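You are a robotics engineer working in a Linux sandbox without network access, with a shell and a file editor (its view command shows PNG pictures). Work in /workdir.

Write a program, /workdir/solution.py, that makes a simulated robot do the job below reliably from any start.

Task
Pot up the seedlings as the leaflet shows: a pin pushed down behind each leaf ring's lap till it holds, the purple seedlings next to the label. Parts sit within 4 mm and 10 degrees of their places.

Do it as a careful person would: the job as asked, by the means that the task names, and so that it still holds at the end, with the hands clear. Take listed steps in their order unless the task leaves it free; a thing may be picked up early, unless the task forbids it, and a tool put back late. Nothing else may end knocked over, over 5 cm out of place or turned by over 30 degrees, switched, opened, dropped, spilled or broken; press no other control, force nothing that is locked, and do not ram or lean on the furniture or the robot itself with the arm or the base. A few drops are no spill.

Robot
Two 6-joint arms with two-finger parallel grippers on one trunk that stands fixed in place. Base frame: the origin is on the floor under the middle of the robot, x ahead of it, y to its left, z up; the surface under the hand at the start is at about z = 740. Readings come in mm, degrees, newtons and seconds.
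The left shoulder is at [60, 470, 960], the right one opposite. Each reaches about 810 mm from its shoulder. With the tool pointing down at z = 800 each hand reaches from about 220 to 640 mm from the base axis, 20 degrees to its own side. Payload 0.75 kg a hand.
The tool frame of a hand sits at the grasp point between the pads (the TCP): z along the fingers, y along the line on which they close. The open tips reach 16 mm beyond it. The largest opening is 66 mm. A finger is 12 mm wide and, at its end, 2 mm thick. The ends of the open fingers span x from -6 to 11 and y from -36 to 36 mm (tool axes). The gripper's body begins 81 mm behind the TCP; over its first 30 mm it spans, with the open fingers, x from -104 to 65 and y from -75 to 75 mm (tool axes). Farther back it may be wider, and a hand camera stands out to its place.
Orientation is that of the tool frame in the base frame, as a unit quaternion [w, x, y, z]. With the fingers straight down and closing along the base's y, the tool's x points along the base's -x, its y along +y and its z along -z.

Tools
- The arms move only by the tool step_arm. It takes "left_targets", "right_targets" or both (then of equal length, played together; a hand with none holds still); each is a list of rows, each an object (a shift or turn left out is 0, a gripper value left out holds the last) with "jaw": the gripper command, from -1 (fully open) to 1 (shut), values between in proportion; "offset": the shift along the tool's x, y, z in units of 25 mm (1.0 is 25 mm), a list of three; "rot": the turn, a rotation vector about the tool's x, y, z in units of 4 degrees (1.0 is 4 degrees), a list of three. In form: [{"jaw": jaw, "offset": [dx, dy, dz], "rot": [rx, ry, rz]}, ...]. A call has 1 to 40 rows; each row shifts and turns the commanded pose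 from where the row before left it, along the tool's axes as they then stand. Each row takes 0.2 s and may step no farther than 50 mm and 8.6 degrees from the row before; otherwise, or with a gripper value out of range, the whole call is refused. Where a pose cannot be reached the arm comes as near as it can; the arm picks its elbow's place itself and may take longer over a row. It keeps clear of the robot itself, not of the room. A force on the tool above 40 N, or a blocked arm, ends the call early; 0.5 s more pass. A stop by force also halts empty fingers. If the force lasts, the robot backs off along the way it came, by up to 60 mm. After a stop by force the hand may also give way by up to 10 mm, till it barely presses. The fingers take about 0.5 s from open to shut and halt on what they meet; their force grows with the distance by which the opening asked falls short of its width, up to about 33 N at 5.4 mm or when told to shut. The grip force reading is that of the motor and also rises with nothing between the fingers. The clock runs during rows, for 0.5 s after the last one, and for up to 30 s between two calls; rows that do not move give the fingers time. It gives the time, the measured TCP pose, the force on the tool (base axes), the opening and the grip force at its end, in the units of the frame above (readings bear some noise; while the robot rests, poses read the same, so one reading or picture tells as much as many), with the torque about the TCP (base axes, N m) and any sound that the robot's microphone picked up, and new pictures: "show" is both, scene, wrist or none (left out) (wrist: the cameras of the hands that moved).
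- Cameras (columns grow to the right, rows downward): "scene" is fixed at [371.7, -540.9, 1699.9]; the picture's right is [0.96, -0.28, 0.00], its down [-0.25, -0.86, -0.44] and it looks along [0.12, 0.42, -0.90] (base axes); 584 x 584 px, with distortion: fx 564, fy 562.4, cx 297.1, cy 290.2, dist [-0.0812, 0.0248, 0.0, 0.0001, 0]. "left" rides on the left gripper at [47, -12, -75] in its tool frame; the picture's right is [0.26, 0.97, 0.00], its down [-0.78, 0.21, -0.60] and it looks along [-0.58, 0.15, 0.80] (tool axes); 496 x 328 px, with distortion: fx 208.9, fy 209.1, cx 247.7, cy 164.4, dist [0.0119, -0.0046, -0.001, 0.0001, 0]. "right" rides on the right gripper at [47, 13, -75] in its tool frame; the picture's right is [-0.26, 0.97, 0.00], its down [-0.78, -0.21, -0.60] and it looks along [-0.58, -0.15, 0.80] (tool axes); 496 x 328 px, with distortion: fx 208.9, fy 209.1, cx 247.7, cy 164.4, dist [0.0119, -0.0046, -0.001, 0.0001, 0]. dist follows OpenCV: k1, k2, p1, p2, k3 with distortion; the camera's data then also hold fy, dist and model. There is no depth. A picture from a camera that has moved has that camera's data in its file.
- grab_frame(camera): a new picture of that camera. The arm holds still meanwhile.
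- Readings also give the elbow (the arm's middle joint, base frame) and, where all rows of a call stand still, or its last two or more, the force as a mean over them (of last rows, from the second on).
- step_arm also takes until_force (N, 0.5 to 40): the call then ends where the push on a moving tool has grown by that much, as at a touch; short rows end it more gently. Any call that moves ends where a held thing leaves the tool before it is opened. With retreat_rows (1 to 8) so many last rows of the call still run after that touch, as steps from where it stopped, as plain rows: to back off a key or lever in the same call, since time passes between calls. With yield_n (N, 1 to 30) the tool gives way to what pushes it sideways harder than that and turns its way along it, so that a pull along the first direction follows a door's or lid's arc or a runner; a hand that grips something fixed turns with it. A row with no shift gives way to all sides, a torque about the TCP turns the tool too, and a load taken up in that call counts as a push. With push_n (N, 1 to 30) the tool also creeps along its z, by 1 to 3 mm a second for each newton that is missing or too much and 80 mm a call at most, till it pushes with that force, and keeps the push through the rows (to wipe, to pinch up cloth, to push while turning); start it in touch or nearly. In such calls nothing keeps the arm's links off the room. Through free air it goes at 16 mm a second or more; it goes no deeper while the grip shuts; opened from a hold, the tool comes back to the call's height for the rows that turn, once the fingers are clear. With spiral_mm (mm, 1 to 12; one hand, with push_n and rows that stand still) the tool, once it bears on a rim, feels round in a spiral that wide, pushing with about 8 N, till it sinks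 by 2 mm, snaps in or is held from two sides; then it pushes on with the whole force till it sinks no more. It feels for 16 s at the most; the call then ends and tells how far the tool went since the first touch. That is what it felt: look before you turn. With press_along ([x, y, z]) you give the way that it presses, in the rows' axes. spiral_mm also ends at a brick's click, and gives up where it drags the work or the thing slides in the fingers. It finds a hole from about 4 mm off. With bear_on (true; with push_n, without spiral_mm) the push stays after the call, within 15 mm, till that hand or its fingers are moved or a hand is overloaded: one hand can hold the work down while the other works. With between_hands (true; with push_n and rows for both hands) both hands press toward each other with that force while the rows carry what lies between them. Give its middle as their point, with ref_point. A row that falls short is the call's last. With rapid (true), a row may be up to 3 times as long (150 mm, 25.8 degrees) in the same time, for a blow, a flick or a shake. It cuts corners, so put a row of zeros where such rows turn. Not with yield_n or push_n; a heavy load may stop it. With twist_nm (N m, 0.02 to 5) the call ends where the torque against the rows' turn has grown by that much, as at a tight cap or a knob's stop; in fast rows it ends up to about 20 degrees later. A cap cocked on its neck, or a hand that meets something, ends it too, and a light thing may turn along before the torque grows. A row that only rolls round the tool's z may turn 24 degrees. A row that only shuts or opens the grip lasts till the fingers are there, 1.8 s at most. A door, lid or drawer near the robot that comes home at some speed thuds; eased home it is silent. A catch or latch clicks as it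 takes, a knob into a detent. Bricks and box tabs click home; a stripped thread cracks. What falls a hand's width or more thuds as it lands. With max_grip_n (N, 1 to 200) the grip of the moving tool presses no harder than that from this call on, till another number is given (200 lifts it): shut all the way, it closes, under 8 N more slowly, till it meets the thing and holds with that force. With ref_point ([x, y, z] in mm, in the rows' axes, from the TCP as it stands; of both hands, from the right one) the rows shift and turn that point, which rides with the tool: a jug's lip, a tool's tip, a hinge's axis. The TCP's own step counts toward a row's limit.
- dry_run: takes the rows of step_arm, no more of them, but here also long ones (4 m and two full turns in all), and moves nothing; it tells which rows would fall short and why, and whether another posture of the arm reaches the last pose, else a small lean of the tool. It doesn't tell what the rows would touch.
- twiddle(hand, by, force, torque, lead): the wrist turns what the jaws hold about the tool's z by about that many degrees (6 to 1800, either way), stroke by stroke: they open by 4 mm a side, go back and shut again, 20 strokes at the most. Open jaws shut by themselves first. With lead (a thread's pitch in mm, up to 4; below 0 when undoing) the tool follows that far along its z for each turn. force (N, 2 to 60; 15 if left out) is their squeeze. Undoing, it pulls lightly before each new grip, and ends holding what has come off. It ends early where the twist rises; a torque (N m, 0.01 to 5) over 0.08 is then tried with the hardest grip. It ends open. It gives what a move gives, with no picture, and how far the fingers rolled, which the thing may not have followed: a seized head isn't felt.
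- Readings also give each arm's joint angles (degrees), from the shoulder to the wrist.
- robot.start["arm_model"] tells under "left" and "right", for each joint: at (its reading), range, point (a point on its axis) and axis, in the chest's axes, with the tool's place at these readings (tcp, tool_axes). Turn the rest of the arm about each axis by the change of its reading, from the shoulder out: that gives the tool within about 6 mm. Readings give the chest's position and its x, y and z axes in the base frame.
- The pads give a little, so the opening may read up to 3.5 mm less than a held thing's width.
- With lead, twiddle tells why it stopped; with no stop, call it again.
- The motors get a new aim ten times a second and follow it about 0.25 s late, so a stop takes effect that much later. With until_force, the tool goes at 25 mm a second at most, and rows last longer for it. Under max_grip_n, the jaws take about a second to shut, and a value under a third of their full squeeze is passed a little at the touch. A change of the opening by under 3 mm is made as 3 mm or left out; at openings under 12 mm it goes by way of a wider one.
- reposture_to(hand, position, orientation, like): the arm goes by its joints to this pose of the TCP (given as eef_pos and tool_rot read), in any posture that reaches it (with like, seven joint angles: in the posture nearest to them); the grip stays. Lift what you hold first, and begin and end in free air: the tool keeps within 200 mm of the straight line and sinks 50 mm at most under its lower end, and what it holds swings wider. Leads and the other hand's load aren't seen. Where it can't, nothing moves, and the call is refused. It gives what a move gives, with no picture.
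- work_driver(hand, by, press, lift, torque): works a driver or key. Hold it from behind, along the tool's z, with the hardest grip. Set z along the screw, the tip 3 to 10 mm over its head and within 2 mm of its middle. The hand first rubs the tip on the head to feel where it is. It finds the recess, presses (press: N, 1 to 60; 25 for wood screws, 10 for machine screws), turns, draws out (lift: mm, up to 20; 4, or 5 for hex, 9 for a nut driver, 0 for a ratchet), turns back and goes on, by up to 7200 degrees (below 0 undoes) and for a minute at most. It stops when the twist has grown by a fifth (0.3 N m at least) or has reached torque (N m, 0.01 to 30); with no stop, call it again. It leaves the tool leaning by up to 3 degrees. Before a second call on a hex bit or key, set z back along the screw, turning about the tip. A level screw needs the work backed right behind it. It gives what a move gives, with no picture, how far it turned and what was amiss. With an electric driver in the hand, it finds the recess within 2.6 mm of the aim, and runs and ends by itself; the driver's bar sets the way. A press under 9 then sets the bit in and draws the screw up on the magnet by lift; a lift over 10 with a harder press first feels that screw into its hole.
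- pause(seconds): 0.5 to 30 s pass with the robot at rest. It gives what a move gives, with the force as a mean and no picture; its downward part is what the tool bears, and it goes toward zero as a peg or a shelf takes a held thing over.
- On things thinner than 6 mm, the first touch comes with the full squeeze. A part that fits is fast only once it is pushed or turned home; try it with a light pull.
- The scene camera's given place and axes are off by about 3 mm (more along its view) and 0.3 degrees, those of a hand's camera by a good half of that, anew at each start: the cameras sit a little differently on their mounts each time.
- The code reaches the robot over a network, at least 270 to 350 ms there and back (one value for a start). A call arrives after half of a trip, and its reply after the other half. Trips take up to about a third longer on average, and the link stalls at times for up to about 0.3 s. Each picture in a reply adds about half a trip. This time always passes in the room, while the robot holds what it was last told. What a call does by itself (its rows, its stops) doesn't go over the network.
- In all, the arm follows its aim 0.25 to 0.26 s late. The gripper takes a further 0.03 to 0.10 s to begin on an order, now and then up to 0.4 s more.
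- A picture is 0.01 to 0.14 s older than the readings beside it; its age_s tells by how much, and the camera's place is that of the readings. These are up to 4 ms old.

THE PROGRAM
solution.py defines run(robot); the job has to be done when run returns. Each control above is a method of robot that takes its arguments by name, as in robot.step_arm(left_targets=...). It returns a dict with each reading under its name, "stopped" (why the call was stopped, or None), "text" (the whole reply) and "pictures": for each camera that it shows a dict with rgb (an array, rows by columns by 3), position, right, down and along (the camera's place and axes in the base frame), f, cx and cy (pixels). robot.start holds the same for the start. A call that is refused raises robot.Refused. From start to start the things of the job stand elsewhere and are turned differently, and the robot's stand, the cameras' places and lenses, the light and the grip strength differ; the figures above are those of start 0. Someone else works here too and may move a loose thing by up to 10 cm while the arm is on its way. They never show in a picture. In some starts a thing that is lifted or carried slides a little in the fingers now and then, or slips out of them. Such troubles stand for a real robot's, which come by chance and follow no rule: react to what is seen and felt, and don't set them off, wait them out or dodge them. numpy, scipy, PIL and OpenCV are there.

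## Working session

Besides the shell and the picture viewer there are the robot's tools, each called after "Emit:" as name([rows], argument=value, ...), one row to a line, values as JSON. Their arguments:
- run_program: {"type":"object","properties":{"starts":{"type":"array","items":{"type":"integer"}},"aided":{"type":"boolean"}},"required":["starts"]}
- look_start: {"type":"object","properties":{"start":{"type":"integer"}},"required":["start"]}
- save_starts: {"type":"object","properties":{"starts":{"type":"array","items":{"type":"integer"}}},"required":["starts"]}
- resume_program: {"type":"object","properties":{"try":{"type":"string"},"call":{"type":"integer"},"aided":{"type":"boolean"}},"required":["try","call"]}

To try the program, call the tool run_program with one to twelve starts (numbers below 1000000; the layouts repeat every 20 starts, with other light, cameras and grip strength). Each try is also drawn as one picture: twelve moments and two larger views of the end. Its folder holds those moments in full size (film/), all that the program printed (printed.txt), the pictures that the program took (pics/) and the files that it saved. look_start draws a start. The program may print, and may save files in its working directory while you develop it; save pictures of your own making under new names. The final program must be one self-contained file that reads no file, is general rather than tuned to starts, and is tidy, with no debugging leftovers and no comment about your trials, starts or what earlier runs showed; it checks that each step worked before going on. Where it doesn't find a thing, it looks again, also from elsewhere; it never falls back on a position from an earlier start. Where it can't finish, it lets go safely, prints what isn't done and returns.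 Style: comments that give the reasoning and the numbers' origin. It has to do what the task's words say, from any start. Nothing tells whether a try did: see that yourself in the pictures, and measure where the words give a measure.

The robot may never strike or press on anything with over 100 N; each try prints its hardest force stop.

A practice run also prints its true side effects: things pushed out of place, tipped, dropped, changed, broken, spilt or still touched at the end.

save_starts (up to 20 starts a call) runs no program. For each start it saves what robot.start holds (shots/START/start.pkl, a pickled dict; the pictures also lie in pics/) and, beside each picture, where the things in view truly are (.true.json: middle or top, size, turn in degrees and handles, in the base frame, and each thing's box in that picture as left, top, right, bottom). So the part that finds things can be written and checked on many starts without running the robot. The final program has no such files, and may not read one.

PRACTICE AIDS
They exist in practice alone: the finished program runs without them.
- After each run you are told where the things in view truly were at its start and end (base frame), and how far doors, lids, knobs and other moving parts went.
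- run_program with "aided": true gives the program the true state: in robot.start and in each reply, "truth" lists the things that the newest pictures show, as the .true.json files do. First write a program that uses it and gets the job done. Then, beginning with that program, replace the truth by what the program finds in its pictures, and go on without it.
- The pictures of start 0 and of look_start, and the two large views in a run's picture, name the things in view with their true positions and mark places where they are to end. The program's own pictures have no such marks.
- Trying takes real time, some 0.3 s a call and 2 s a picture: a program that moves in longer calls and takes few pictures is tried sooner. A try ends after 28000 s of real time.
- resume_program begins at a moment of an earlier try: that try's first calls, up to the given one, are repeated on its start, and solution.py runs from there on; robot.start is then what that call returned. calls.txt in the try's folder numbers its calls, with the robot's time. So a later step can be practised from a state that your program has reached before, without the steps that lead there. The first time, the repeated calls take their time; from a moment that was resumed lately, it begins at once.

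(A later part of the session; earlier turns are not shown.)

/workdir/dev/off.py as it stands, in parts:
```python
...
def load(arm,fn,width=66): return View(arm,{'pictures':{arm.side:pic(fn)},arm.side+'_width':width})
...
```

```bash
cd /workdir; cat src/s3_view.py src/s4_tray.py
```

```text
# ---------------------------------------------------------------------------
# Pictures, and fitting known outlines to them
# ---------------------------------------------------------------------------
# Outline of the finger on the tool's +y side when fully open, in the tool frame: a point
# on its back, the two corners of its end and a point on its inner edge.
FINGER = np.array([[12.1, 44.25, -5.0], [8.9, 33.1, 14.5], [-0.65, 32.5, 13.1], [-10.6, 35.3, -15.0]])
# Its root, generously, for masking it out of pictures.
FINGER_ROOT = np.array([[22.0, 80.0, -40.0], [-22.0, 34.0, -55.0], [22.0, 33.0, -45.0], [-22.0, 90.0, -55.0]])


def camera_axes(picture):
    u, _, vt = np.linalg.svd(np.c_[picture["right"], picture["down"], picture["along"]])
    return u @ vt


def sample(image, pixels):
    return map_coordinates(image, [pixels[..., 1], pixels[..., 0]], order=1, mode="nearest")


class View:
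    """A hand camera's picture, with the pose of the hand that took it."""

    def __init__(self, arm):
        picture = arm.reply["pictures"][arm.side]
        self.arm, self.joints, self.width = arm, arm.joints, arm.width
        self.rgb = cv2.GaussianBlur(np.asarray(picture["rgb"], np.float32), (0, 0), 0.6)
        self.focal = np.array([picture["f"], picture["fy"]])
        self.centre = np.array([picture["cx"], picture["cy"]])
        self.distortion = np.array(picture["dist"], float)
        self.correct()
        # Measures in per cent of the brightness, so that exposure does not matter. Colour is
        # divided by the neighbourhood's brightness: a pixel's own would shift the edges.
        red, green, blue = np.moveaxis(self.rgb, 2, 0)
        grey = self.rgb.mean(2)
        around = (cv2.GaussianBlur(grey, (0, 0), 6) + 25) / 100
        self.light = grey / around
        self.greenness = cv2.GaussianBlur(green - red, (0, 0), 0.7) / around
        self.warmth = cv2.GaussianBlur(red - blue, (0, 0), 0.5) / around
        self.free = np.zeros(self.light.shape, np.float32)
        self.free[3:-3, 3:-3] = 1
        for sign in (-1, 1):
            finger = (np.r_[FINGER, FINGER_ROOT] - [0, (OPEN - self.width) / 2, 0]) * [1, sign, 1]
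            self.hide(self.from_tool(finger), 4)
        self.fingers = self.free == 0

    def correct(self):
        """Place the camera by what is now known of the arm."""
        self.tool_place, self.tool_axes = self.arm.pose_at(self.joints)
        self.eye = self.from_tool(self.arm.mount)
        self.axes = self.tool_axes @ self.arm.mount_axes

    def from_tool(self, points):
        return self.tool_place + np.asarray(points, float) @ self.tool_axes.T

    def to_tool(self, points):
        return (np.asarray(points, float) - self.tool_place) @ self.tool_axes

    def project(self, points):
        local = (np.asarray(points, float) - self.eye) @ self.axes
        flat = np.clip(local[..., :2] / np.maximum(local[..., 2:], 1.0), -20, 20)
        x, y = flat[..., 0], flat[..., 1]
        r = np.minimum(x * x + y * y, 3.0)  # the lens model holds inside the picture only
        k1, k2, p1, p2, k3 = self.distortion
        gain = 1 + r * (k1 + r * (k2 + r * k3))
        return np.stack([x * gain + 2 * p1 * x * y + p2 * (r + 2 * x * x),
                         y * gain + p1 * (r + 2 * y * y) + 2 * p2 * x * y], -1) * self.focal + self.centre

    def pixels_per_mm(self, point):
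        return self.focal[0] / max((point - self.eye) @ self.axes[:, 2], 1.0)

    def read(self, image, points):
        return sample(image, self.project(points))

    def ray(self, pixels):
        pixels = np.asarray(pixels, float)
        matrix = np.array([[self.focal[0], 0, self.centre[0]], [0, self.focal[1], self.centre[1]], [0, 0, 1]])
        flat = cv2.undistortPoints(pixels.reshape(-1, 1, 2), matrix, self.distortion)[:, 0]
        return unit(np.c_[flat, np.ones(len(flat))] @ self.axes.T).reshape(pixels.shape[:-1] + (3,))

    def on_level(self, pixels, z):
        ray = self.ray(pixels)
        return self.eye + ray * (z - self.eye[2]) / np.minimum(ray[..., 2:], -1e-3)

    def silhouette(self, points, margin=0):
        """Mask of the convex body that the points span."""
        mask = np.zeros(self.light.shape, np.uint8)
        hull = cv2.convexHull(np.round(self.project(points)).astype(np.int32))
        cv2.fillConvexPoly(mask, hull, 1)
        if margin:
            cv2.polylines(mask, [hull], True, 1, 2 * margin)
        return mask > 0

    def hide(self, points, margin=2):
        """Leave a body that is in the way out of all that is measured from now on."""
        self.free[self.silhouette(points, margin)] = 0

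    def grey(self, image):
        """What a colour measure reads on grey in this light: the fingers are grey."""
        return float(np.median(image[self.fingers]))

    def leaf(self):
        """1 where the picture has the warm green of leaves; the mat's green is bluish."""
        red, green, blue = np.moveaxis(self.balanced(), 2, 0)
        return ((green > 1.04 * red) & (green > 1.2 * blue) & (red > blue)).astype(np.float32)

    def balanced(self):
        """The picture without the camera's colour cast."""
        cast = np.array([np.median(self.rgb[..., c][self.fingers] / self.rgb[self.fingers].mean(1).clip(1))
                         for c in range(3)])
        return self.rgb / cast

    def sees(self, points):
        return self.read(self.free, points) > 0.99

    def plan(self, image, centre, z, half, cell):
        """An image as seen from straight above on the level z; rows run along x."""
        steps = np.arange(-half, half + cell / 2, cell)
        x, y = np.meshgrid(centre[0] + steps, centre[1] + steps, indexing="ij")
        grid = np.stack([x, y, np.full_like(x, z)], -1)
        pixels = self.project(grid).astype(np.float32)
        seen = cv2.remap(self.free, pixels, None, cv2.INTER_NEAREST, borderValue=0) > 0
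        return cv2.remap(image, pixels, None, cv2.INTER_LINEAR), seen, grid


class Curve:
    """Points along an edge or line of a model, and what it looks like in a picture.

    kind "line": brighter than both sides; "rise" / "fall": the image rises / falls
    toward the right of the way that the points run in the picture; "edge": either.
    """

    def __init__(self, points, image, kind, least, weight=1.0, masked=True, half_width=1.6):
        self.points, self.image, self.kind = points, image, kind
        self.least, self.weight, self.masked, self.half_width = least, weight, masked, half_width

    def response(self, pixels, normals):
        def across(offset):
            return sample(self.image, pixels + offset * normals)
        if self.kind == "line":
            return across(0) - (across(-self.half_width) + across(self.half_width)) / 2
        step = across(0.9) - across(-0.9)
        return {"rise": step, "fall": -step, "edge": np.abs(step)}[self.kind]

    def normals(self, view):
        pixels = view.project(self.points)
        return pixels, unit(np.gradient(pixels, axis=0))[:, ::-1] * [-1, 1]

    def search(self, view, reach):
        """For each point: the best match across the curve, the normal, seen?, matched?"""
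        pixels, normals = self.normals(view)
        offsets = np.arange(-reach, reach + 0.01, 0.25)
        profile = self.response(pixels[:, None] + normals[:, None] * offsets[:, None], normals[:, None])
        best = profile.argmax(1)
        inner = np.clip(best, 1, len(offsets) - 2)
        a, b, c = (profile[np.arange(len(best)), inner + d] for d in (-1, 0, 1))
        found = pixels + normals * (offsets[inner] + 0.125 * np.clip((a - c) / (a - 2 * b + c - 1e-6), -2, 2))[:, None]
        seen = view.sees(self.points) if self.masked else np.ones(len(best), bool)
        matched = seen & (b > self.least) & (best == inner)
        return found, normals, seen, matched


class Fit:
    """Parameters of a model that make its curves lie on the picture's edges.

    `model(values)` gives the curves. Each round looks for them a little less far around
    the present guess and solves by robust least squares; `spread` says how far each
    value may be expected to lie from its first guess. `share` is the part of the
    visible points that ended on an edge, `scatter` each value's standard error.
    """

    def __init__(self, view, model, guess, spread, reaches, start=None):
        guess, spread = np.array(guess, float), np.array(spread, float)
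        values = guess if start is None else start
        self.tool_place, self.tool_axes = view.tool_place, view.tool_axes

        def project(v):
            points = np.concatenate([curve.points for curve in model(v)])
            return view.project(points)

        for reach in reaches:
            curves = model(values)
            found, normals, seen, matched = (np.concatenate(part) for part in zip(
                *(curve.search(view, reach) for curve in curves)))
            trust = matched * np.concatenate([np.full(len(c.points), c.weight) for c in curves])
            here = project(values)
            slopes = np.array([((project(values + d) - here) * normals).sum(1) / 0.02
                               for d in np.eye(len(values)) * 0.02]).T
            miss, change = ((found - here) * normals).sum(1), np.zeros(len(values))
            # Neighbouring points err alike, so each counts as if good to 0.7 px only.
            scale = max(0.35, reach / 4)
            for _ in range(6):
                weights = trust / (1 + ((miss - slopes @ change) / scale) ** 2) / (2 * scale) ** 2
                normal = slopes.T @ (slopes * weights[:, None]) + np.diag(spread ** -2.0)
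                change = np.linalg.solve(normal, slopes.T @ (weights * miss) + (guess - values) / spread ** 2)
            values = values + change
        self.values, self.curves = values, model(values)
        self.scatter = np.sqrt(np.diag(np.linalg.inv(normal)))
        self.miss = miss - slopes @ change
        self.hit, self.seen = matched & (np.abs(self.miss) < 0.8), seen
        self.share = self.hit.sum() / max(seen.sum(), 1)

    def share_of(self, first, last=None):
        """Hit and seen points of some of the curves."""
        ends = np.cumsum([0] + [len(curve.points) for curve in self.curves])
        part = slice(ends[first], ends[first + 1 if last is None else last])
        return self.hit[part].sum() / max(self.seen[part].sum(), 1), int(self.seen[part].sum())


def shifted(curves, pivot, lift, tilt_x, tilt_y):
    """Curves of a model that is raised and tilted about a point."""
    axes = turn([tilt_x, tilt_y, 0])
    for curve in curves:
        curve.points = (curve.points - pivot) @ axes.T + pivot + lift * UP
    return curves


def peaks(score, count, gap):
    """Indices of the highest places of a map, at least `gap` cells apart."""
    score = np.nan_to_num(score, nan=-1e9)
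    top = (score == maximum_filter(score, gap)) & (score > -1e9)
    return sorted(zip(*np.nonzero(top)), key=lambda index: -score[index])[:count]


def local_mean(image, seen, kernel, least):
    """Mean of the seen cells under a kernel; NaN where under `least` of them are seen."""
    kernel, seen = kernel.astype(np.float32) / kernel.sum(), seen.astype(np.float32)
    total, part = (cv2.filter2D(a, -1, kernel, borderType=cv2.BORDER_CONSTANT) for a in (image * seen, seen))
    return np.where(part > least, total / np.maximum(part, 1e-6), np.nan)


def strength(view, curves, most=2):
    """How well curves lie on their edges as they stand, for choosing among first guesses."""
    total = 0.0
    for curve in curves:
        seen = view.sees(curve.points) if curve.masked else 1
        total += (np.clip(curve.response(*curve.normals(view)) / curve.least, 0, most) * seen).sum() * curve.weight
    return total


def calibrate_mount(arm, views):
    """Find where the camera really sits from the outline of the open fingers.

    It is off by a few millimetres, more than a pin allows. The fingers may be darker or
    brighter than the ground, but only they keep their colour from view to view.
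    """
    view = views[0]
    change = np.hypot(np.std([v.warmth for v in views], 0), np.std([v.greenness for v in views], 0))

    def model(offset):
        return [Curve(view.from_tool(line(a, b, count) * [1, sign, 1] - offset), change,
                      "rise" if sign > 0 else "fall", 2.5, masked=False)
                for sign in (-1, 1) for a, b, count in zip(FINGER, FINGER[1:], (24, 8, 24))]

    guesses = itertools.product(np.arange(-5, 5.1), np.arange(-5, 5.1), np.arange(-7.5, 7.6, 2.5))
    guess = max(guesses, key=lambda offset: strength(view, model(np.array(offset))))
    fit = Fit(view, model, guess, [3, 3, 3], (3, 2.5, 2))
    if fit.share < 0.7:
        raise Trouble(f"the {arm.side} camera does not show the fingers clearly")
    arm.mount = arm.mount + fit.values
    for view in views:
        view.correct()
    return fit


# ---------------------------------------------------------------------------
# The tray. Its frame: x along the rows, y from the front toward the label.
# The sizes of all things were measured in hand camera pictures.
# ---------------------------------------------------------------------------
TABLE = 740.0
FLOOR = TABLE + 8  # the tray's plate and both boards are this high
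COLLAR = FLOOR + 10
TRAY_HALF = np.array([115.0, 90.0])
SOCKETS = np.array([[x, y, 0.0] for y in (25, -45) for x in (70, 0, -70)])  # label's row first
SLOT = np.array([0.0, 75.0, TABLE + 34])


def corners(pose, z=0.0):
    return placed([[*TRAY_HALF * s, z] for s in ((1, 1), (-1, 1), (-1, -1), (1, -1))], pose)


def arc(centre, radius, middle, half, count):
    a = np.radians(middle + np.linspace(-half, half, count))
    return np.asarray(centre, float) + radius * np.c_[np.cos(a), np.sin(a), 0 * a]


def tray_curves(view, values):
    """The plate's outline on the green mat, and the tops of the collars' dark walls."""
    curves, outline = [], corners(values[:3])
    for a, b in zip(outline, np.roll(outline, -1, 0)):
        side_seen = np.cross(b - a, view.eye - a)[2] < 0
        curves.append(Curve(line(a, b, 50) + UP * (TABLE if side_seen else FLOOR), view.greenness, "rise", 3))
    for socket in placed(SOCKETS, values[:3]):
        near = bearing(view.eye - socket)
        curves.append(Curve(arc(at(socket, COLLAR), 23.75, near, 70, 12), view.light, "fall", 4))
        curves.append(Curve(arc(at(socket, COLLAR - 2.2), 20.1, near + 180, 70, 12), view.light, "rise", 4))
    return shifted(curves, at(values, FLOOR), *values[3:])


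def fit_tray(view, pose, rough=False, lift=0.0):
    """Values: x, y, yaw, and how far the tray seems raised and tilted. None if it isn't there.

    `rough` allows for an arm that is not calibrated yet.
    """
    level = [15, 4, 4] if rough else [1.5, 0.4, 0.4]
    fit = Fit(view, lambda v: tray_curves(view, v)[:4], [*pose, 0, 0, 0], [15, 15, 5, *level],
              (20, 14, 8, 4) if rough else (10, 6, 4), np.array([*pose, lift, 0, 0]))
    fit = Fit(view, lambda v: tray_curves(view, v), [*pose, 0, 0, 0], [30, 30, 10, *level], (5, 3, 2, 2), fit.values)
    (outline, outline_seen), (collars, collars_seen) = fit.share_of(0, 4), fit.share_of(4, 16)
    good = outline > 0.5 and outline_seen > 25 and (collars > 0.5 or collars_seen < 10 and not rough)
    return fit if good and fit.scatter[:2].max() < 1.5 else None


def search_tray(view, rough=False):
    """Look all over a picture for a grey rectangle of the tray's size with green round it."""
    cell, yaws, fits = 5.0, np.arange(0, 180, 5), []
    x, y = np.meshgrid(*[np.arange(-34, 35) * cell] * 2, indexing="ij")
    for lift in (0, -25, 25) if rough else (0,):  # a camera that is tilted sees it too large or small
        green, seen, grid = view.plan(view.greenness - view.grey(view.greenness), (470, 40), FLOOR + lift, 350, cell)
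        scores = []
        for c, s, _ in map(heading, yaws):
            outside = np.maximum(np.abs(c * x + s * y) - TRAY_HALF[0], np.abs(c * y - s * x) - TRAY_HALF[1])
            scores.append(local_mean(np.clip(green, 0, 30), seen, (outside > 3) & (outside < 22), 0.3)
                          - local_mean(np.minimum(np.abs(green), 30), seen, outside < -3, 0.4))
        fits += [fit_tray(view, (*grid[i, j, :2], yaws[k] - flip), rough, lift)
                 for k, i, j in peaks(np.array(scores), 3, 7) for flip in (0, 180)]
    return max(filter(None, fits), key=lambda fit: fit.hit.sum(), default=None)


def calibrate(arm, sightings, tray=None):
    """Fit the joints' offsets to (view, fit) pairs of the resting tray; returns its pose.

    With `tray` given, that pose is taken as known, which ties this arm to the other one.
    """
    measured = []  # the hand's pose in the tray's frame
    for view, fit in sightings:
        x, y, yaw, lift, tilt_x, tilt_y = fit.values
        axes = turn([tilt_x, tilt_y, 0]) @ about_z(yaw)
        measured.append((view.joints, axes.T @ (fit.tool_place - [x, y, FLOOR + lift]), axes.T @ fit.tool_axes))
    first = sightings[-1][1].values[:3] if tray is None else tray

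    def misses(v):
        error, pose = v[:9], v[9:]
        parts = []
        for joints, place, axes in measured:
            true_place, true_axes = arm.pose_at(joints, error)
            parts += [(placed(place, pose) + FLOOR * UP - true_place) / 0.6,
                      turn_of(about_z(pose[2]) @ axes @ true_axes.T) / 0.15]
        # As the robot's description says, the readings are some degrees off but only some
        # millimetres at the tips.
        parts += [error / [1.5, 0.5, 0.7, 4, 2, 3, 20, 20, 20],
                  (arm.pose_at(joints, error)[0] - arm.forward(joints)[0]) / 8,
                  (pose - first) / (100 if tray is None else 0.1)]
        return np.concatenate(parts)

    solution = least_squares(misses, np.r_[arm.error, first], loss="soft_l1", f_scale=1.5)
    arm.error = solution.x[:9]
    for view, _ in sightings:
        view.correct()
    return solution.x[9:], np.abs(solution.fun[:6 * len(measured)]).reshape(-1, 6).max(1)


class Mat:
    """Map of the mat as far as the boards leave it free. The tray is kept on it, and so on the table."""

    CELL = 3.0

    def __init__(self, views, tray):
        mat = wood = looks = 0
        for view in views:
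            green, seen, self.grid = view.plan(view.greenness - view.grey(view.greenness), tray, TABLE, 330, self.CELL)
            warm = view.plan(view.warmth - view.grey(view.warmth), tray, TABLE, 330, self.CELL)[0]
            mat = mat + (seen & (green > 12) & (warm < 0))  # leaves are a warmer green
            wood, looks = wood + (seen & (green < -5) & (warm > 15)), looks + seen
        mat, wood = (cv2.morphologyEx((votes > 0.45 * looks).astype(np.uint8), cv2.MORPH_OPEN, np.ones((size, size)))
                     for votes, size in ((mat, 3), (wood, 7)))
        # Only the green patches that reach up to the tray are mat; it goes on under the tray.
        labels = cv2.connectedComponents(mat)[1]
        beside = (np.abs((self.grid - at(tray, TABLE)) @ about_z(tray[2]))[..., :2] < TRAY_HALF + 25).all(-1)
        cells = cv2.findNonZero(np.isin(labels, labels[beside & (mat > 0)]).astype(np.uint8))
        if cells is None or len(cells) * self.CELL ** 2 < 30000:
            raise Trouble("the mat under the tray is not seen")
        free = cv2.fillConvexPoly(np.zeros_like(mat), cv2.convexHull(cells), 1) * (1 - wood)
        self.room_map = cv2.distanceTransform(free, cv2.DIST_L2, 5) * self.CELL

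    def room(self, points):
        """How far points are from the mat's edge or a board."""
        return sample(self.room_map, (np.asarray(points)[..., :2] - self.grid[0, 0, :2])[..., ::-1] / self.CELL)

    def places(self, least):
        return self.grid[self.room_map >= least]
```

```bash
cd /workdir; cat src/s5_ring.py src/s6_pin.py src/s8_job.py; cat dev/dbg.py dev/e7.py dev/off.py dev/mk.sh dev/t.sh dev/last.sh
```

```text
# ---------------------------------------------------------------------------
# Leaf rings. A ring's frame lies in the middle of its rim, the lap toward -y.
# ---------------------------------------------------------------------------
RING_RADIUS, RING_HEIGHT = 19.0, 34.0
RIM = FLOOR + RING_HEIGHT
POCKET = np.array([0.0, -21.2, 0.0])  # middle of the gap behind the lap
RIM_LINE = circle((0, 0, 0), 18.4, 60)  # the pale cut edge of the leaf
LAP_ANGLES = np.linspace(-17, 17, 13)
LAP_LINE = np.array([(18.9 + 5.3 * np.cos(np.radians(90 * a / 24)) ** 2) * heading(a - 90) for a in LAP_ANGLES])


def fit_ring(view, guess, spread, reaches=(8, 5, 3), lap_known=False):
    """Fit the rim, then find the lap on it. Returns the ring's Body, or None.

    The Body's `lap` tells whether the lap was seen; if not, its yaw is the guess's.
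    """
    def rim(values):
        return [Curve(guess.moved(values).point(RIM_LINE), view.light, "line", 5)]

    def lap(values):
        return [Curve(guess.moved(values).point(LAP_LINE), view.light, "line", 4)]

    fit = Fit(view, rim, np.zeros(6), [*spread[:5], 0.01], reaches)
    if fit.share < 0.7 or fit.seen.sum() < 18:
        return None
    yaws = np.arange(-24, 25, 2) if lap_known else np.arange(-180, 180, 3)
    start = max((np.r_[fit.values[:5], yaw] for yaw in yaws), key=lambda v: strength(view, lap(v), 4))
    both = Fit(view, lambda v: rim(v) + lap(v), np.r_[np.zeros(5), start[5]], [*spread[:5], 10], (2, 1.5), start)
    share, seen = both.share_of(1)
    lap_seen = share > 0.75 and seen >= 8
    ring = guess.moved((both if lap_seen else fit).values)
    ring.lap, ring.fit = lap_seen, both if lap_seen else fit
    return ring


def ring_hull(ring):
    return ring.point(np.r_[circle((0, 0, 0), 20, 16), circle((0, 0, -RING_HEIGHT), 20, 16), LAP_LINE])


def search_rings(view, centre, half):
    """Upright rings round a place: a pale circle of the right size with darker green in it."""
    ridge = view.light - cv2.GaussianBlur(view.light, (0, 0), 1.6)
    ridge, seen, grid = view.plan(np.clip(ridge, 0, 8), centre, RIM, half, 1.0)
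    leaf = view.plan(view.leaf(), centre, RIM, half, 1.0)[0]
    radius = np.hypot(*np.meshgrid(*[np.arange(-22, 23)] * 2))
    score = local_mean(ridge, seen, np.abs(radius - 18.4) < 1.3, 0.6) * local_mean(leaf, seen, radius < 21, 0.5)
    rings = []
    for i, j in peaks(score, 9, 25):
        ring = score[i, j] > 0.25 and fit_ring(view, Body(grid[i, j], np.eye(3)), [3, 3, 3, 1, 1], (4, 3, 2))
        if ring and all(apart(ring.place, other.place) > 25 for other in rings):
            rings.append(ring)
    return rings


# ---------------------------------------------------------------------------
# Pins. A pin's frame lies at its upper end, z up along it.
# ---------------------------------------------------------------------------
PIN_LENGTH = 40.0
PIN_POINT = np.array([0.0, 0.0, -PIN_LENGTH])
PIN_SHOWS = 24.0  # this much of a pin stands out of its holder


def straw(view):
    """High where the picture is pale and warm, as the pins are against all they stand before."""
    return view.warmth + 0.4 * view.light


def streak(view, image, points, along):
    """By how much the image is higher at points than on both sides of a pin lying `along`."""
    side = 3.2 * unit(np.cross(along, points - view.eye))
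    return view.read(image, points) - np.maximum(view.read(image, points + side), view.read(image, points - side))


def search_pins(view, centre, half):
    """Pins that stand in their holders: pale upright lines that end at the right height."""
    image, top = straw(view), FLOOR + PIN_LENGTH
    grid = view.plan(image, centre, top, half, 1.0)[2]
    shaft = np.array([streak(view, image, grid - d * UP, UP) for d in np.linspace(1, PIN_SHOWS - 2, 8)])
    beyond = np.array([streak(view, image, grid + d * UP, UP) for d in (4, 8, -PIN_SHOWS - 7)])
    score = np.sort(np.minimum(shaft, 15), 0)[1:].mean(0) - np.clip(beyond, 0, 15).mean(0)
    # Straight under the camera a pin is only a dot, and far off it is too thin.
    distance = np.linalg.norm(grid - view.eye, axis=-1)
    usable = view.sees(grid) & view.sees(grid - PIN_SHOWS * UP) & (distance < 260)
    usable &= np.linalg.norm((grid - view.eye)[..., :2], axis=-1) > 0.2 * distance
    wood = view.plan(view.warmth - view.grey(view.warmth), centre, FLOOR, half, 1.0)[0] > 10
    usable &= cv2.blur(wood.astype(np.float32), (25, 25)) > 0.7
    found = []
    for index in peaks(np.where(usable & (score > 4), score, np.nan), 12, 21):
        pin = Body(grid[index], np.eye(3))
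        pin.score = score[index]
        found.append(pin)
    return found


# ---------------------------------------------------------------------------
# The job
# ---------------------------------------------------------------------------
CLEAR = 870.0  # from this height of the TCP the empty fingers clear leaves, label and card
WORK_YAW = -180.0  # the tray's label side toward the right arm, its front toward the left
PINCH = np.array([3.0, 0.0, 8.0])  # middle of the pads' lower part, in the tool frame


def view_pose(arm, target, facing, lean, height):
    """A hand pose whose camera sees the target above the fingers, where nothing hides it."""
    axes = attitude(facing, lean)
    eye_height = height + (axes @ arm.mount)[2]
    eye = at(target - heading(facing) * (eye_height - target[2]) * np.tan(np.radians(lean + 16)), eye_height)
    return arm.within_reach(eye - axes @ arm.mount, axes), axes


def look_at(arm, target, twist=0.0, lean=5.0, height=900.0, clear=CLEAR):
    """Take a picture of a place; `twist` turns the hand away from the arm's own direction."""
    target = np.asarray(target, float)
    return arm.travel(*view_pose(arm, target, arm.facing(target) + twist, lean, height), clear, look=True)


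def park(arm):
    arm.travel(arm.shoulder + [250, 0, 10], DOWN, 930)


class Job:
    def __init__(self, robot):
        self.left, self.right = Arm(robot, "left"), Arm(robot, "right")
        self.tray = self.mat = None

    # -- getting one's bearings --

    def find_tray(self, arm, rough=False):
        """Look for the tray from high up, from one place after another."""
        middle = np.array([470.0, 40.0, FLOOR]) if self.tray is None else at(self.tray, FLOOR)
        for dx, dy, twist in (0, 0, 0), (0, 0, 40), (-70, 70, -40), (-70, -70, 0), (60, 70, 20), (60, -70, -20):
            view = look_at(arm, middle + [dx, dy, 0], twist, 12, 970)
            fit = search_tray(view, rough)
            if fit:
                return view, fit
        raise Trouble("the tray is not seen")

    def get_bearings(self, arm):
        """Calibrate an arm and its camera on the tray. Returns the pictures taken."""
        side = np.sign(arm.shoulder[1])
        for _ in range(3):
            view, fit = self.find_tray(arm, rough=True)
            tray = fit.values[:3]
            # Each joint's offset shows only if the views differ in that joint.
            views = [view] + [look_at(arm, at(tray, FLOOR), side * twist, lean, height) for twist, lean, height in (
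                (-55, 15, 900), (-20, 30, 880), (0, 0, 870), (35, 15, 870), (75, 25, 900), (60, 0, 930))]
            boards = [look_at(arm, at(tray + [-40, side * reach, 0], FLOOR), twist, 0, 960)
                      for reach, twist in ((200, 0), (330, 0))]
            calibrate_mount(arm, views + boards)
            for _ in range(2):  # the second round starts from better guesses
                sightings = []
                for view in views:
                    view.correct()
                    fit = fit_tray(view, tray, rough=True) or search_tray(view, rough=True)
                    if fit:
                        fit.values[2] = tray[2] + wrap(fit.values[2] - tray[2])
                        sightings.append((view, fit))
                        tray, misses = calibrate(arm, sightings)
            if len(sightings) >= 5 and np.sort(misses)[-2] < 6:
                self.tray = tray
                for view in views + boards:
                    view.correct()
                return views + boards
        raise Trouble(f"the {arm.side} camera's pictures of the tray do not agree")

    def track_tray(self, view):
        """Update the tray's pose from a picture. Returns how far it has moved, or None."""
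        fit = fit_tray(view, self.tray) or search_tray(view)
        if not fit:
            return None
        before, self.tray = self.tray, fit.values[:3]
        return float(np.linalg.norm(corners(self.tray) - corners(before), axis=1).max())

    def see_tray(self):
        if self.track_tray(look_at(self.left, at(self.tray, FLOOR), 0, 10, 900)) is None:
            self.tray = self.find_tray(self.left)[1].values[:3]

    # -- step 1: the tray --

    def work_place(self):
        """Where on the mat the left hand reaches all collars, and the right one the slot, most upright."""
        middles, outline = self.mat.places(90), corners((0, 0, WORK_YAW))
        edge = np.concatenate([np.linspace(a, b, 8) for a, b in zip(outline, np.roll(outline, 1, 0))])
        middles = middles[self.mat.room(middles[:, None] + edge).min(1) > 10]
        if not len(middles):
            raise Trouble("there is no room for the tray on the mat")
        sockets = middles[:, None] + placed(SOCKETS, (0, 0, WORK_YAW))
        left = self.left.lean_for(sockets, self.left.facing(middles.mean(0))).max(1)
        right = self.right.lean_for(middles + placed(SLOT, (0, 0, WORK_YAW)), WORK_YAW + 270)
        # Pins want an upright hand more than the label does.
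        effort = np.maximum(left, (right - 12) / 2) + 0.01 * middles[:, 0]
        return np.r_[middles[effort.argmin(), :2], WORK_YAW]

    def drag_tray(self, goals):
        """Slide the tray through some poses, a finger hooked into each of two neighbouring collars.

        A single round collar would twist in the fingers.
        """
        arm = self.left

        def hand_path(between, facing, lean, rows_each):
            poses = [self.tray]
            for goal in goals:
                change = np.r_[(goal - poses[-1])[:2], wrap(goal[2] - poses[-1][2])]
                rows = rows_each * max(np.linalg.norm(change[:2]) / 10, abs(change[2]) / 3)
                poses += list(poses[-1] + np.outer(eased(rows), change))
            turned = [attitude(pose[2] + facing, lean) for pose in poses]
            return [(at(placed(between, pose), FLOOR + 3) - axes @ TIP, axes) for pose, axes in zip(poses, turned)]

        pairs = [((SOCKETS[a] + SOCKETS[b]) / 2, bearing(SOCKETS[a] - SOCKETS[b]) + side)
                 for a, b in ((1, 4), (4, 5), (1, 2), (3, 4), (0, 1), (2, 5)) for side in (90, -90)]
        plan = next(((*pair, lean) for lean in range(0, 40, 4) for pair in pairs
                     if all(arm.slack(*pose) > 1 for pose in hand_path(*pair, lean, 0.1))), None)
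        if plan is None:
            raise Trouble("the tray is out of reach")
        place, axes = hand_path(*plan, 0)[0]
        moved = self.track_tray(arm.travel(place + 55 * UP, axes, CLEAR, look=True))
        if moved is None or moved > 15:
            return
        path = hand_path(*plan, 1)
        arm.move(*path[0], step=8)
        arm.jaws(0, 20, 8)
        if abs(arm.width - 31) < 4:  # the collars' bores are 30 mm apart
            arm.follow([arm.joints_for(*pose) for pose in path[1:]], free=False)
            self.tray = goals[-1]
        arm.jaws(OPEN)

    def fetch_tray(self):
        """Bring the tray within reach. It is turned where the mat has most room."""
        goal = self.work_place()
        roomy = self.mat.places(min(self.mat.room_map.max() - 3, np.hypot(*TRAY_HALF) + 18))
        middle = roomy[np.linalg.norm(roomy[:, :2] - goal[:2], axis=1).argmin(), :2]
        for _ in range(8):
            twist = abs(wrap(goal[2] - self.tray[2]))
            if twist < 6 and apart(goal, self.tray) < 10:
                return
            self.drag_tray([goal] if twist < 15 else [np.r_[middle, self.tray[2]], np.r_[middle, goal[2]]])
            self.see_tray()
        raise Trouble("the tray does not follow the hand")


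np.set_printoptions(precision=2,suppress=True,linewidth=200)
_dbg=open('dbg.txt','w')
def log(*a): print(*a,file=_dbg,flush=True)
def things(r,key): return [t for t in r['truth'] if key in t['name']]
def say(a,tag=''):
    log(tag,'t=%.1f'%a.reply['time'],a.side[0],a.place,'F',a.force,'w',a.width,'g',a.reply[a.side+'_grip_force'],'cmd-q',a.command-a.joints,a.reply['stopped'])
import pickle
LOG=[]
_vi=View.__init__
def _view_init(self,arm):
    _vi(self,arm);self.n=len(LOG)
    import inspect
    tag='/'.join(f.function for f in inspect.stack()[2:8] if f.function not in('send','follow','travel','move','look','run','<listcomp>','<module>','wrapper'))
    LOG.append(dict(side=arm.side,tag=tag,reply=arm.reply,error=arm.error.copy(),mount=arm.mount.copy()));log('  view',self.n,tag,'t=%.0f'%arm.reply['time'])
View.__init__=_view_init
def dump(robot): pickle.dump(dict(start=robot.start,log=LOG),open('log.pkl','wb'))
def trace(cls,name,show=lambda self,a,r:r):
    f=getattr(cls,name)
    def wrapper(self,*a,**k):
        try: r=f(self,*a,**k)
        except Trouble as e: log(name,'TROUBLE',e);raise
        log(name,show(self,a,r));return r
    setattr(cls,name,wrapper)
trace(Job,'get_bearings',lambda s,a,r:(a[0].error,a[0].mount,s.tray))
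trace(Job,'drag_tray',lambda s,a,r:(a[0],s.left.reply['time']))
trace(Job,'see_tray',lambda s,a,r:s.tray)
trace(Job,'track_tray',lambda s,a,r:(r,s.tray))
trace(Arm,'jaws',lambda s,a,r:(a,s.width,s.place,s.reply[s.side+'_grip_force']))
def run(robot):
    j=Job(robot)
    try:
        park(j.right)
        V=j.get_bearings(j.left)
        j.mat=Mat(V,j.tray);log(j.mat.room_map.max(),j.work_place());cv2.imwrite('mat.png',j.mat.room_map)
        j.fetch_tray()
    except Trouble as e: log('TROUBLE',e)
    finally: dump(robot)
"""offline helpers: load the source parts and saved views"""
import glob,pickle,json,sys,numpy as np,cv2
for f in sorted(glob.glob('/workdir/src/s*.py')): exec(compile(open(f).read(),f,'exec'))
class FakeRobot:
    def __init__(s,start): s.start=pickle.load(open(f'/workdir/shots/{start%20}/start.pkl','rb')) if isinstance(start,int) else start
def truth(start):
    out={}
    for c in('scene','left','right'):
        for t in json.load(open(f'/workdir/shots/{start%20}/pics/000_{c}.true.json'))['things']: out[(t['name'],tuple(t['centre']))]=t
    return list(out.values())
def pic(fn):
    c=json.load(open(fn+'.json'));c['rgb']=cv2.imread(fn+'.png')[...,::-1].copy();c['position']=np.array(c['position']);return c
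def load(arm,fn,width=66): return View(arm,{'pictures':{arm.side:pic(fn)},arm.side+'_width':width})
def draw(view,fit=None,pts=(),sc=2,crop=None,gain=1,text=None,mask=False):
    im=np.clip(view.rgb[...,::-1]*gain,0,255).astype(np.uint8)
    if mask: im[view.free<.5,0]=160
    im=cv2.resize(im,None,fx=sc,fy=sc,interpolation=cv2.INTER_CUBIC)
    def dot(u,col):
        if np.abs(u).max()<3000: cv2.circle(im,(int(round(((u[0]+.5)*sc-.5)*16)),int(round(((u[1]+.5)*sc-.5)*16))),17,col,-1,cv2.LINE_AA,4)
    for f in (fit if isinstance(fit,list) else [fit] if fit else []):
        for u,h,s in zip(view.project(np.concatenate([c.points for c in f.curves])),f.hit,f.seen):
            if s: dot(u,(255,255,0) if h else (0,0,255))
    for P in pts:
        for u in view.project(np.atleast_2d(P)): dot(u,(255,0,255))
    if crop: im=im[int(crop[1]*sc):int(crop[3]*sc),int(crop[0]*sc):int(crop[2]*sc)].copy()
    if text: cv2.putText(im,str(text),(3,14),0,.5,(0,255,255))
    return im
def sheet(ims,cols,fn='/workdir/tmp/a.png'):
    h=max(i.shape[0] for i in ims);w=max(i.shape[1] for i in ims)
    ims=[cv2.copyMakeBorder(i,0,h-i.shape[0],0,w-i.shape[1],0) for i in ims]
    while len(ims)%cols: ims.append(np.zeros_like(ims[0]))
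    cv2.imwrite(fn,np.vstack([np.hstack(ims[i:i+cols]) for i in range(0,len(ims),cols)]))
np.set_printoptions(precision=2,suppress=True,linewidth=170)
def view_of(arm,reply): arm.read(reply);return View(arm)
def views_of(run,side,tag=None):
    d=pickle.load(open(f'/workdir/runs/{run}/log.pkl','rb'));arm=Arm(FakeRobot(d['start']),side)
    L=[l for l in d['log'] if l['side']==side];V=[view_of(arm,l['reply']) for l in L]
    for v,l in zip(V,L): v.log=l
    calibrate_mount(arm,V)
    return arm,[v for v in V if tag in(None,v.log['tag'])]

def calibrated(st,side):
    t=[t for t in truth(st) if 'tray' in t['name']][0];pose=np.array([*t['centre'][:2],t['yaw']])
    arm,V=views_of(f'010_start{st}',side);S=[(v,fit_tray(v,pose,True)) for v in V if v.log['tag']=='tray']
    calibrate(arm,[s for s in S if s[1]][:7],pose);[v.correct() for v in V];return arm,V
#!/bin/sh
cd /workdir; cat src/s*.py > solution.py; [ -n "$1" ] && cat dev/dbg.py dev/$1.py >> solution.py; python3 -m py_compile solution.py && echo built
#!/bin/sh
cd /workdir; rm -f tmp/a.png; (echo "exec(open('dev/off.py').read())"; cat) > tmp/t.py; python3 tmp/t.py 2>&1 | tail -${1:-60}
#!/bin/sh
# print dbg of the newest run call
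cd /workdir; n=$(ls runs | tail -1 | cut -d_ -f1); for d in runs/${n}_*; do echo == $d; grep -v '^  view' $d/dbg.txt | grep -E "${1:-.}" | sed 's/array//g;s/np.float64//g' | cut -c1-${3:-220} | tail -${2:-40}; done
```

View /workdir/start0/pics/000_scene.png

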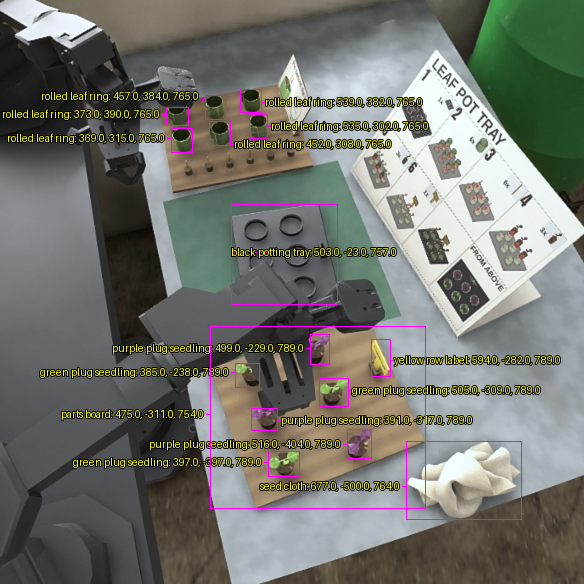

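```bash
cd /workdir; ls runs/012_start7 runs/012_start7/pics tmp; cat runs/012_start7/dbg.txt | cut -c1-200 | head -60; python3 -c "
import json
for t in json.load(open('shots/0/pics/000_scene.true.json'))['things']: print(t)
"
```

```text
runs/012_start7:
calls.txt
dbg.txt
film
film.png
log.pkl
mat.png
pics
printed.txt
solution.py

runs/012_start7/pics:
000_left.json
000_left.png
000_right.json
000_right.png
000_scene.json
000_scene.png
002_left.json
002_left.png
004_left.json
004_left.png
006_left.json
006_left.png
007_left.json
007_left.png
009_left.json
009_left.png
010_left.json
010_left.png
012_left.json
012_left.png
013_left.json
013_left.png
015_left.json
015_left.png
016_left.json
016_left.png
025_left.json
025_left.png
027_left.json
027_left.png
034_left.json
034_left.png

tmp:
b.png
c.png
err.pkl
err2.pkl
r.py
t.py
t2.py
trayfit.pkl
  view 0 look_at/find_tray/get_bearings t=8
  view 1 look_at/get_bearings t=14
  view 2 look_at/get_bearings t=18
  view 3 look_at/get_bearings t=22
  view 4 look_at/get_bearings t=26
  view 5 look_at/get_bearings t=30
  view 6 look_at/get_bearings t=34
  view 7 look_at/get_bearings t=38
  view 8 look_at/get_bearings t=41
get_bearings (array([ 0.28, -0.11, -0.04, -2.45,  0.11,  3.19,  3.2 ,  3.96, -4.93]), array([ 46.08, -11.63, -76.02]), array([519.04, 129.25, -92.94]))
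174.0 [ 444.04  111.25 -180.  ]
  view 9 drag_tray/fetch_tray t=50
track_tray (0.6658952229763623, array([518.49, 129.07, -92.9 ]))
jaws ((0, 20, 8), 31.5, array([508.59, 133.72, 765.51]), 19.4)
jaws ((66.0,), 66.0, array([474.74, 153.98, 765.66]), 0.0)
drag_tray ([array([468.04, 141.25, -92.94]), array([ 468.04,  141.25, -180.  ])], 69.7)
  view 10 look_at/see_tray/fetch_tray t=74
track_tray (15.567088895106425, array([ 473.68,  145.39, -176.57]))
see_tray [ 473.68  145.39 -176.57]
  view 11 drag_tray/fetch_tray t=78
track_tray (0.7638990320767134, array([ 473.22,  145.24, -176.69]))
jaws ((0, 20, 8), 32.0, array([474.28, 155.01, 765.23]), 19.1)
jaws ((66.0,), 65.8, array([446.82, 117.32, 765.79]), 0.0)
drag_tray ([array([ 444.04,  111.25, -180.  ])], 89.3)
  view 12 look_at/see_tray/fetch_tray t=94
track_tray (4.227783448568065, array([ 444.77,  107.66, -179.76]))
see_tray [ 444.77  107.66 -179.76]
{'name': 'black potting tray', 'centre': [503.0, -23.0, 757.0], 'size': [230.0, 180.0, 34.0], 'yaw': -97.0, 'tilt': 0, 'foot_top_z': [740.0, 774.0], 'box': [231, 204, 337, 304]}
{'name': 'rolled leaf ring', 'centre': [373.0, 390.0, 765.0], 'size': [38.0, 43.0, 34.0], 'yaw': -78.0, 'tilt': 0, 'foot_top_z': [748.0, 782.0], 'box': [166, 107, 188, 125]}
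{'name': 'green plug seedling', 'centre': [385.0, -238.0, 789.0], 'size': [33.0, 46.0, 81.0], 'yaw': -86.0, 'tilt': 0, 'foot_top_z': [748.0, 829.0], 'box': [235, 363, 259, 387]}
{'name': 'rolled leaf ring', 'centre': [369.0, 315.0, 765.0], 'size': [38.0, 43.0, 34.0], 'yaw': -133.0, 'tilt': 0, 'foot_top_z': [748.0, 782.0], 'box': [171, 128, 192, 152]}
{'name': 'green plug seedling', 'centre': [505.0, -309.0, 789.0], 'size': [33.0, 46.0, 81.0], 'yaw': -86.0, 'tilt': 0, 'foot_top_z': [748.0, 829.0], 'box': [319, 378, 348, 406]}
{'name': 'rolled leaf ring', 'centre': [457.0, 384.0, 765.0], 'size': [38.0, 43.0, 34.0], 'yaw': -33.0, 'tilt': 0, 'foot_top_z': [748.0, 782.0], 'box': [205, 95, 225, 119]}
{'name': 'green plug seedling', 'centre': [397.0, -397.0, 789.0], 'size': [33.0, 46.0, 81.0], 'yaw': -86.0, 'tilt': 0, 'foot_top_z': [748.0, 829.0], 'box': [268, 451, 299, 476]}
{'name': 'rolled leaf ring', 'centre': [452.0, 308.0, 765.0], 'size': [38.0, 43.0, 34.0], 'yaw': -88.0, 'tilt': 0, 'foot_top_z': [748.0, 782.0], 'box': [209, 121, 230, 145]}
{'name': 'purple plug seedling', 'centre': [499.0, -229.0, 789.0], 'size': [33.0, 46.0, 81.0], 'yaw': -86.0, 'tilt': 0, 'foot_top_z': [748.0, 829.0], 'box': [310, 334, 329, 364]}
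{'name': 'rolled leaf ring', 'centre': [539.0, 382.0, 765.0], 'size': [38.0, 43.0, 34.0], 'yaw': -113.0, 'tilt': 0, 'foot_top_z': [748.0, 782.0], 'box': [240, 89, 261, 112]}
{'name': 'purple plug seedling', 'centre': [391.0, -317.0, 789.0], 'size': [33.0, 46.0, 81.0], 'yaw': -86.0, 'tilt': 0, 'foot_top_z': [748.0, 829.0], 'box': [251, 408, 277, 430]}
{'name': 'rolled leaf ring', 'centre': [535.0, 302.0, 765.0], 'size': [38.0, 43.0, 34.0], 'yaw': -58.0, 'tilt': 0, 'foot_top_z': [748.0, 782.0], 'box': [249, 114, 267, 138]}
{'name': 'purple plug seedling', 'centre': [516.0, -404.0, 789.0], 'size': [33.0, 46.0, 81.0], 'yaw': 121.0, 'tilt': 0, 'foot_top_z': [748.0, 829.0], 'box': [347, 429, 371, 458]}
{'name': 'yellow row label', 'centre': [594.0, -282.0, 789.0], 'size': [56.0, 2.0, 82.0], 'yaw': -86.0, 'tilt': 2, 'foot_top_z': [748.0, 830.0], 'box': [371, 339, 390, 376]}
{'name': 'parts board', 'centre': [475.0, -311.0, 754.0], 'size': [250.0, 300.0, 28.0], 'yaw': -86.0, 'tilt': 0, 'foot_top_z': [740.0, 768.0], 'box': [210, 326, 425, 508]}
{'name': 'seed cloth', 'centre': [677.0, -500.0, 764.0], 'corners': [[627.0, -546.0, 748.0], [769.0, -518.0, 741.0], [728.0, -454.0, 753.0], [578.0, -481.0, 754.0]], 'top_z': 813.0, 'own_corners': [[578.0, -481.0, 754.0], [652.0, -509.0, 741.0], [769.0, -518.0, 741.0], [669.0, -460.0, 778.0]], 'lies_open': 0.14, 'box': [406, 441, 521, 519]}
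```

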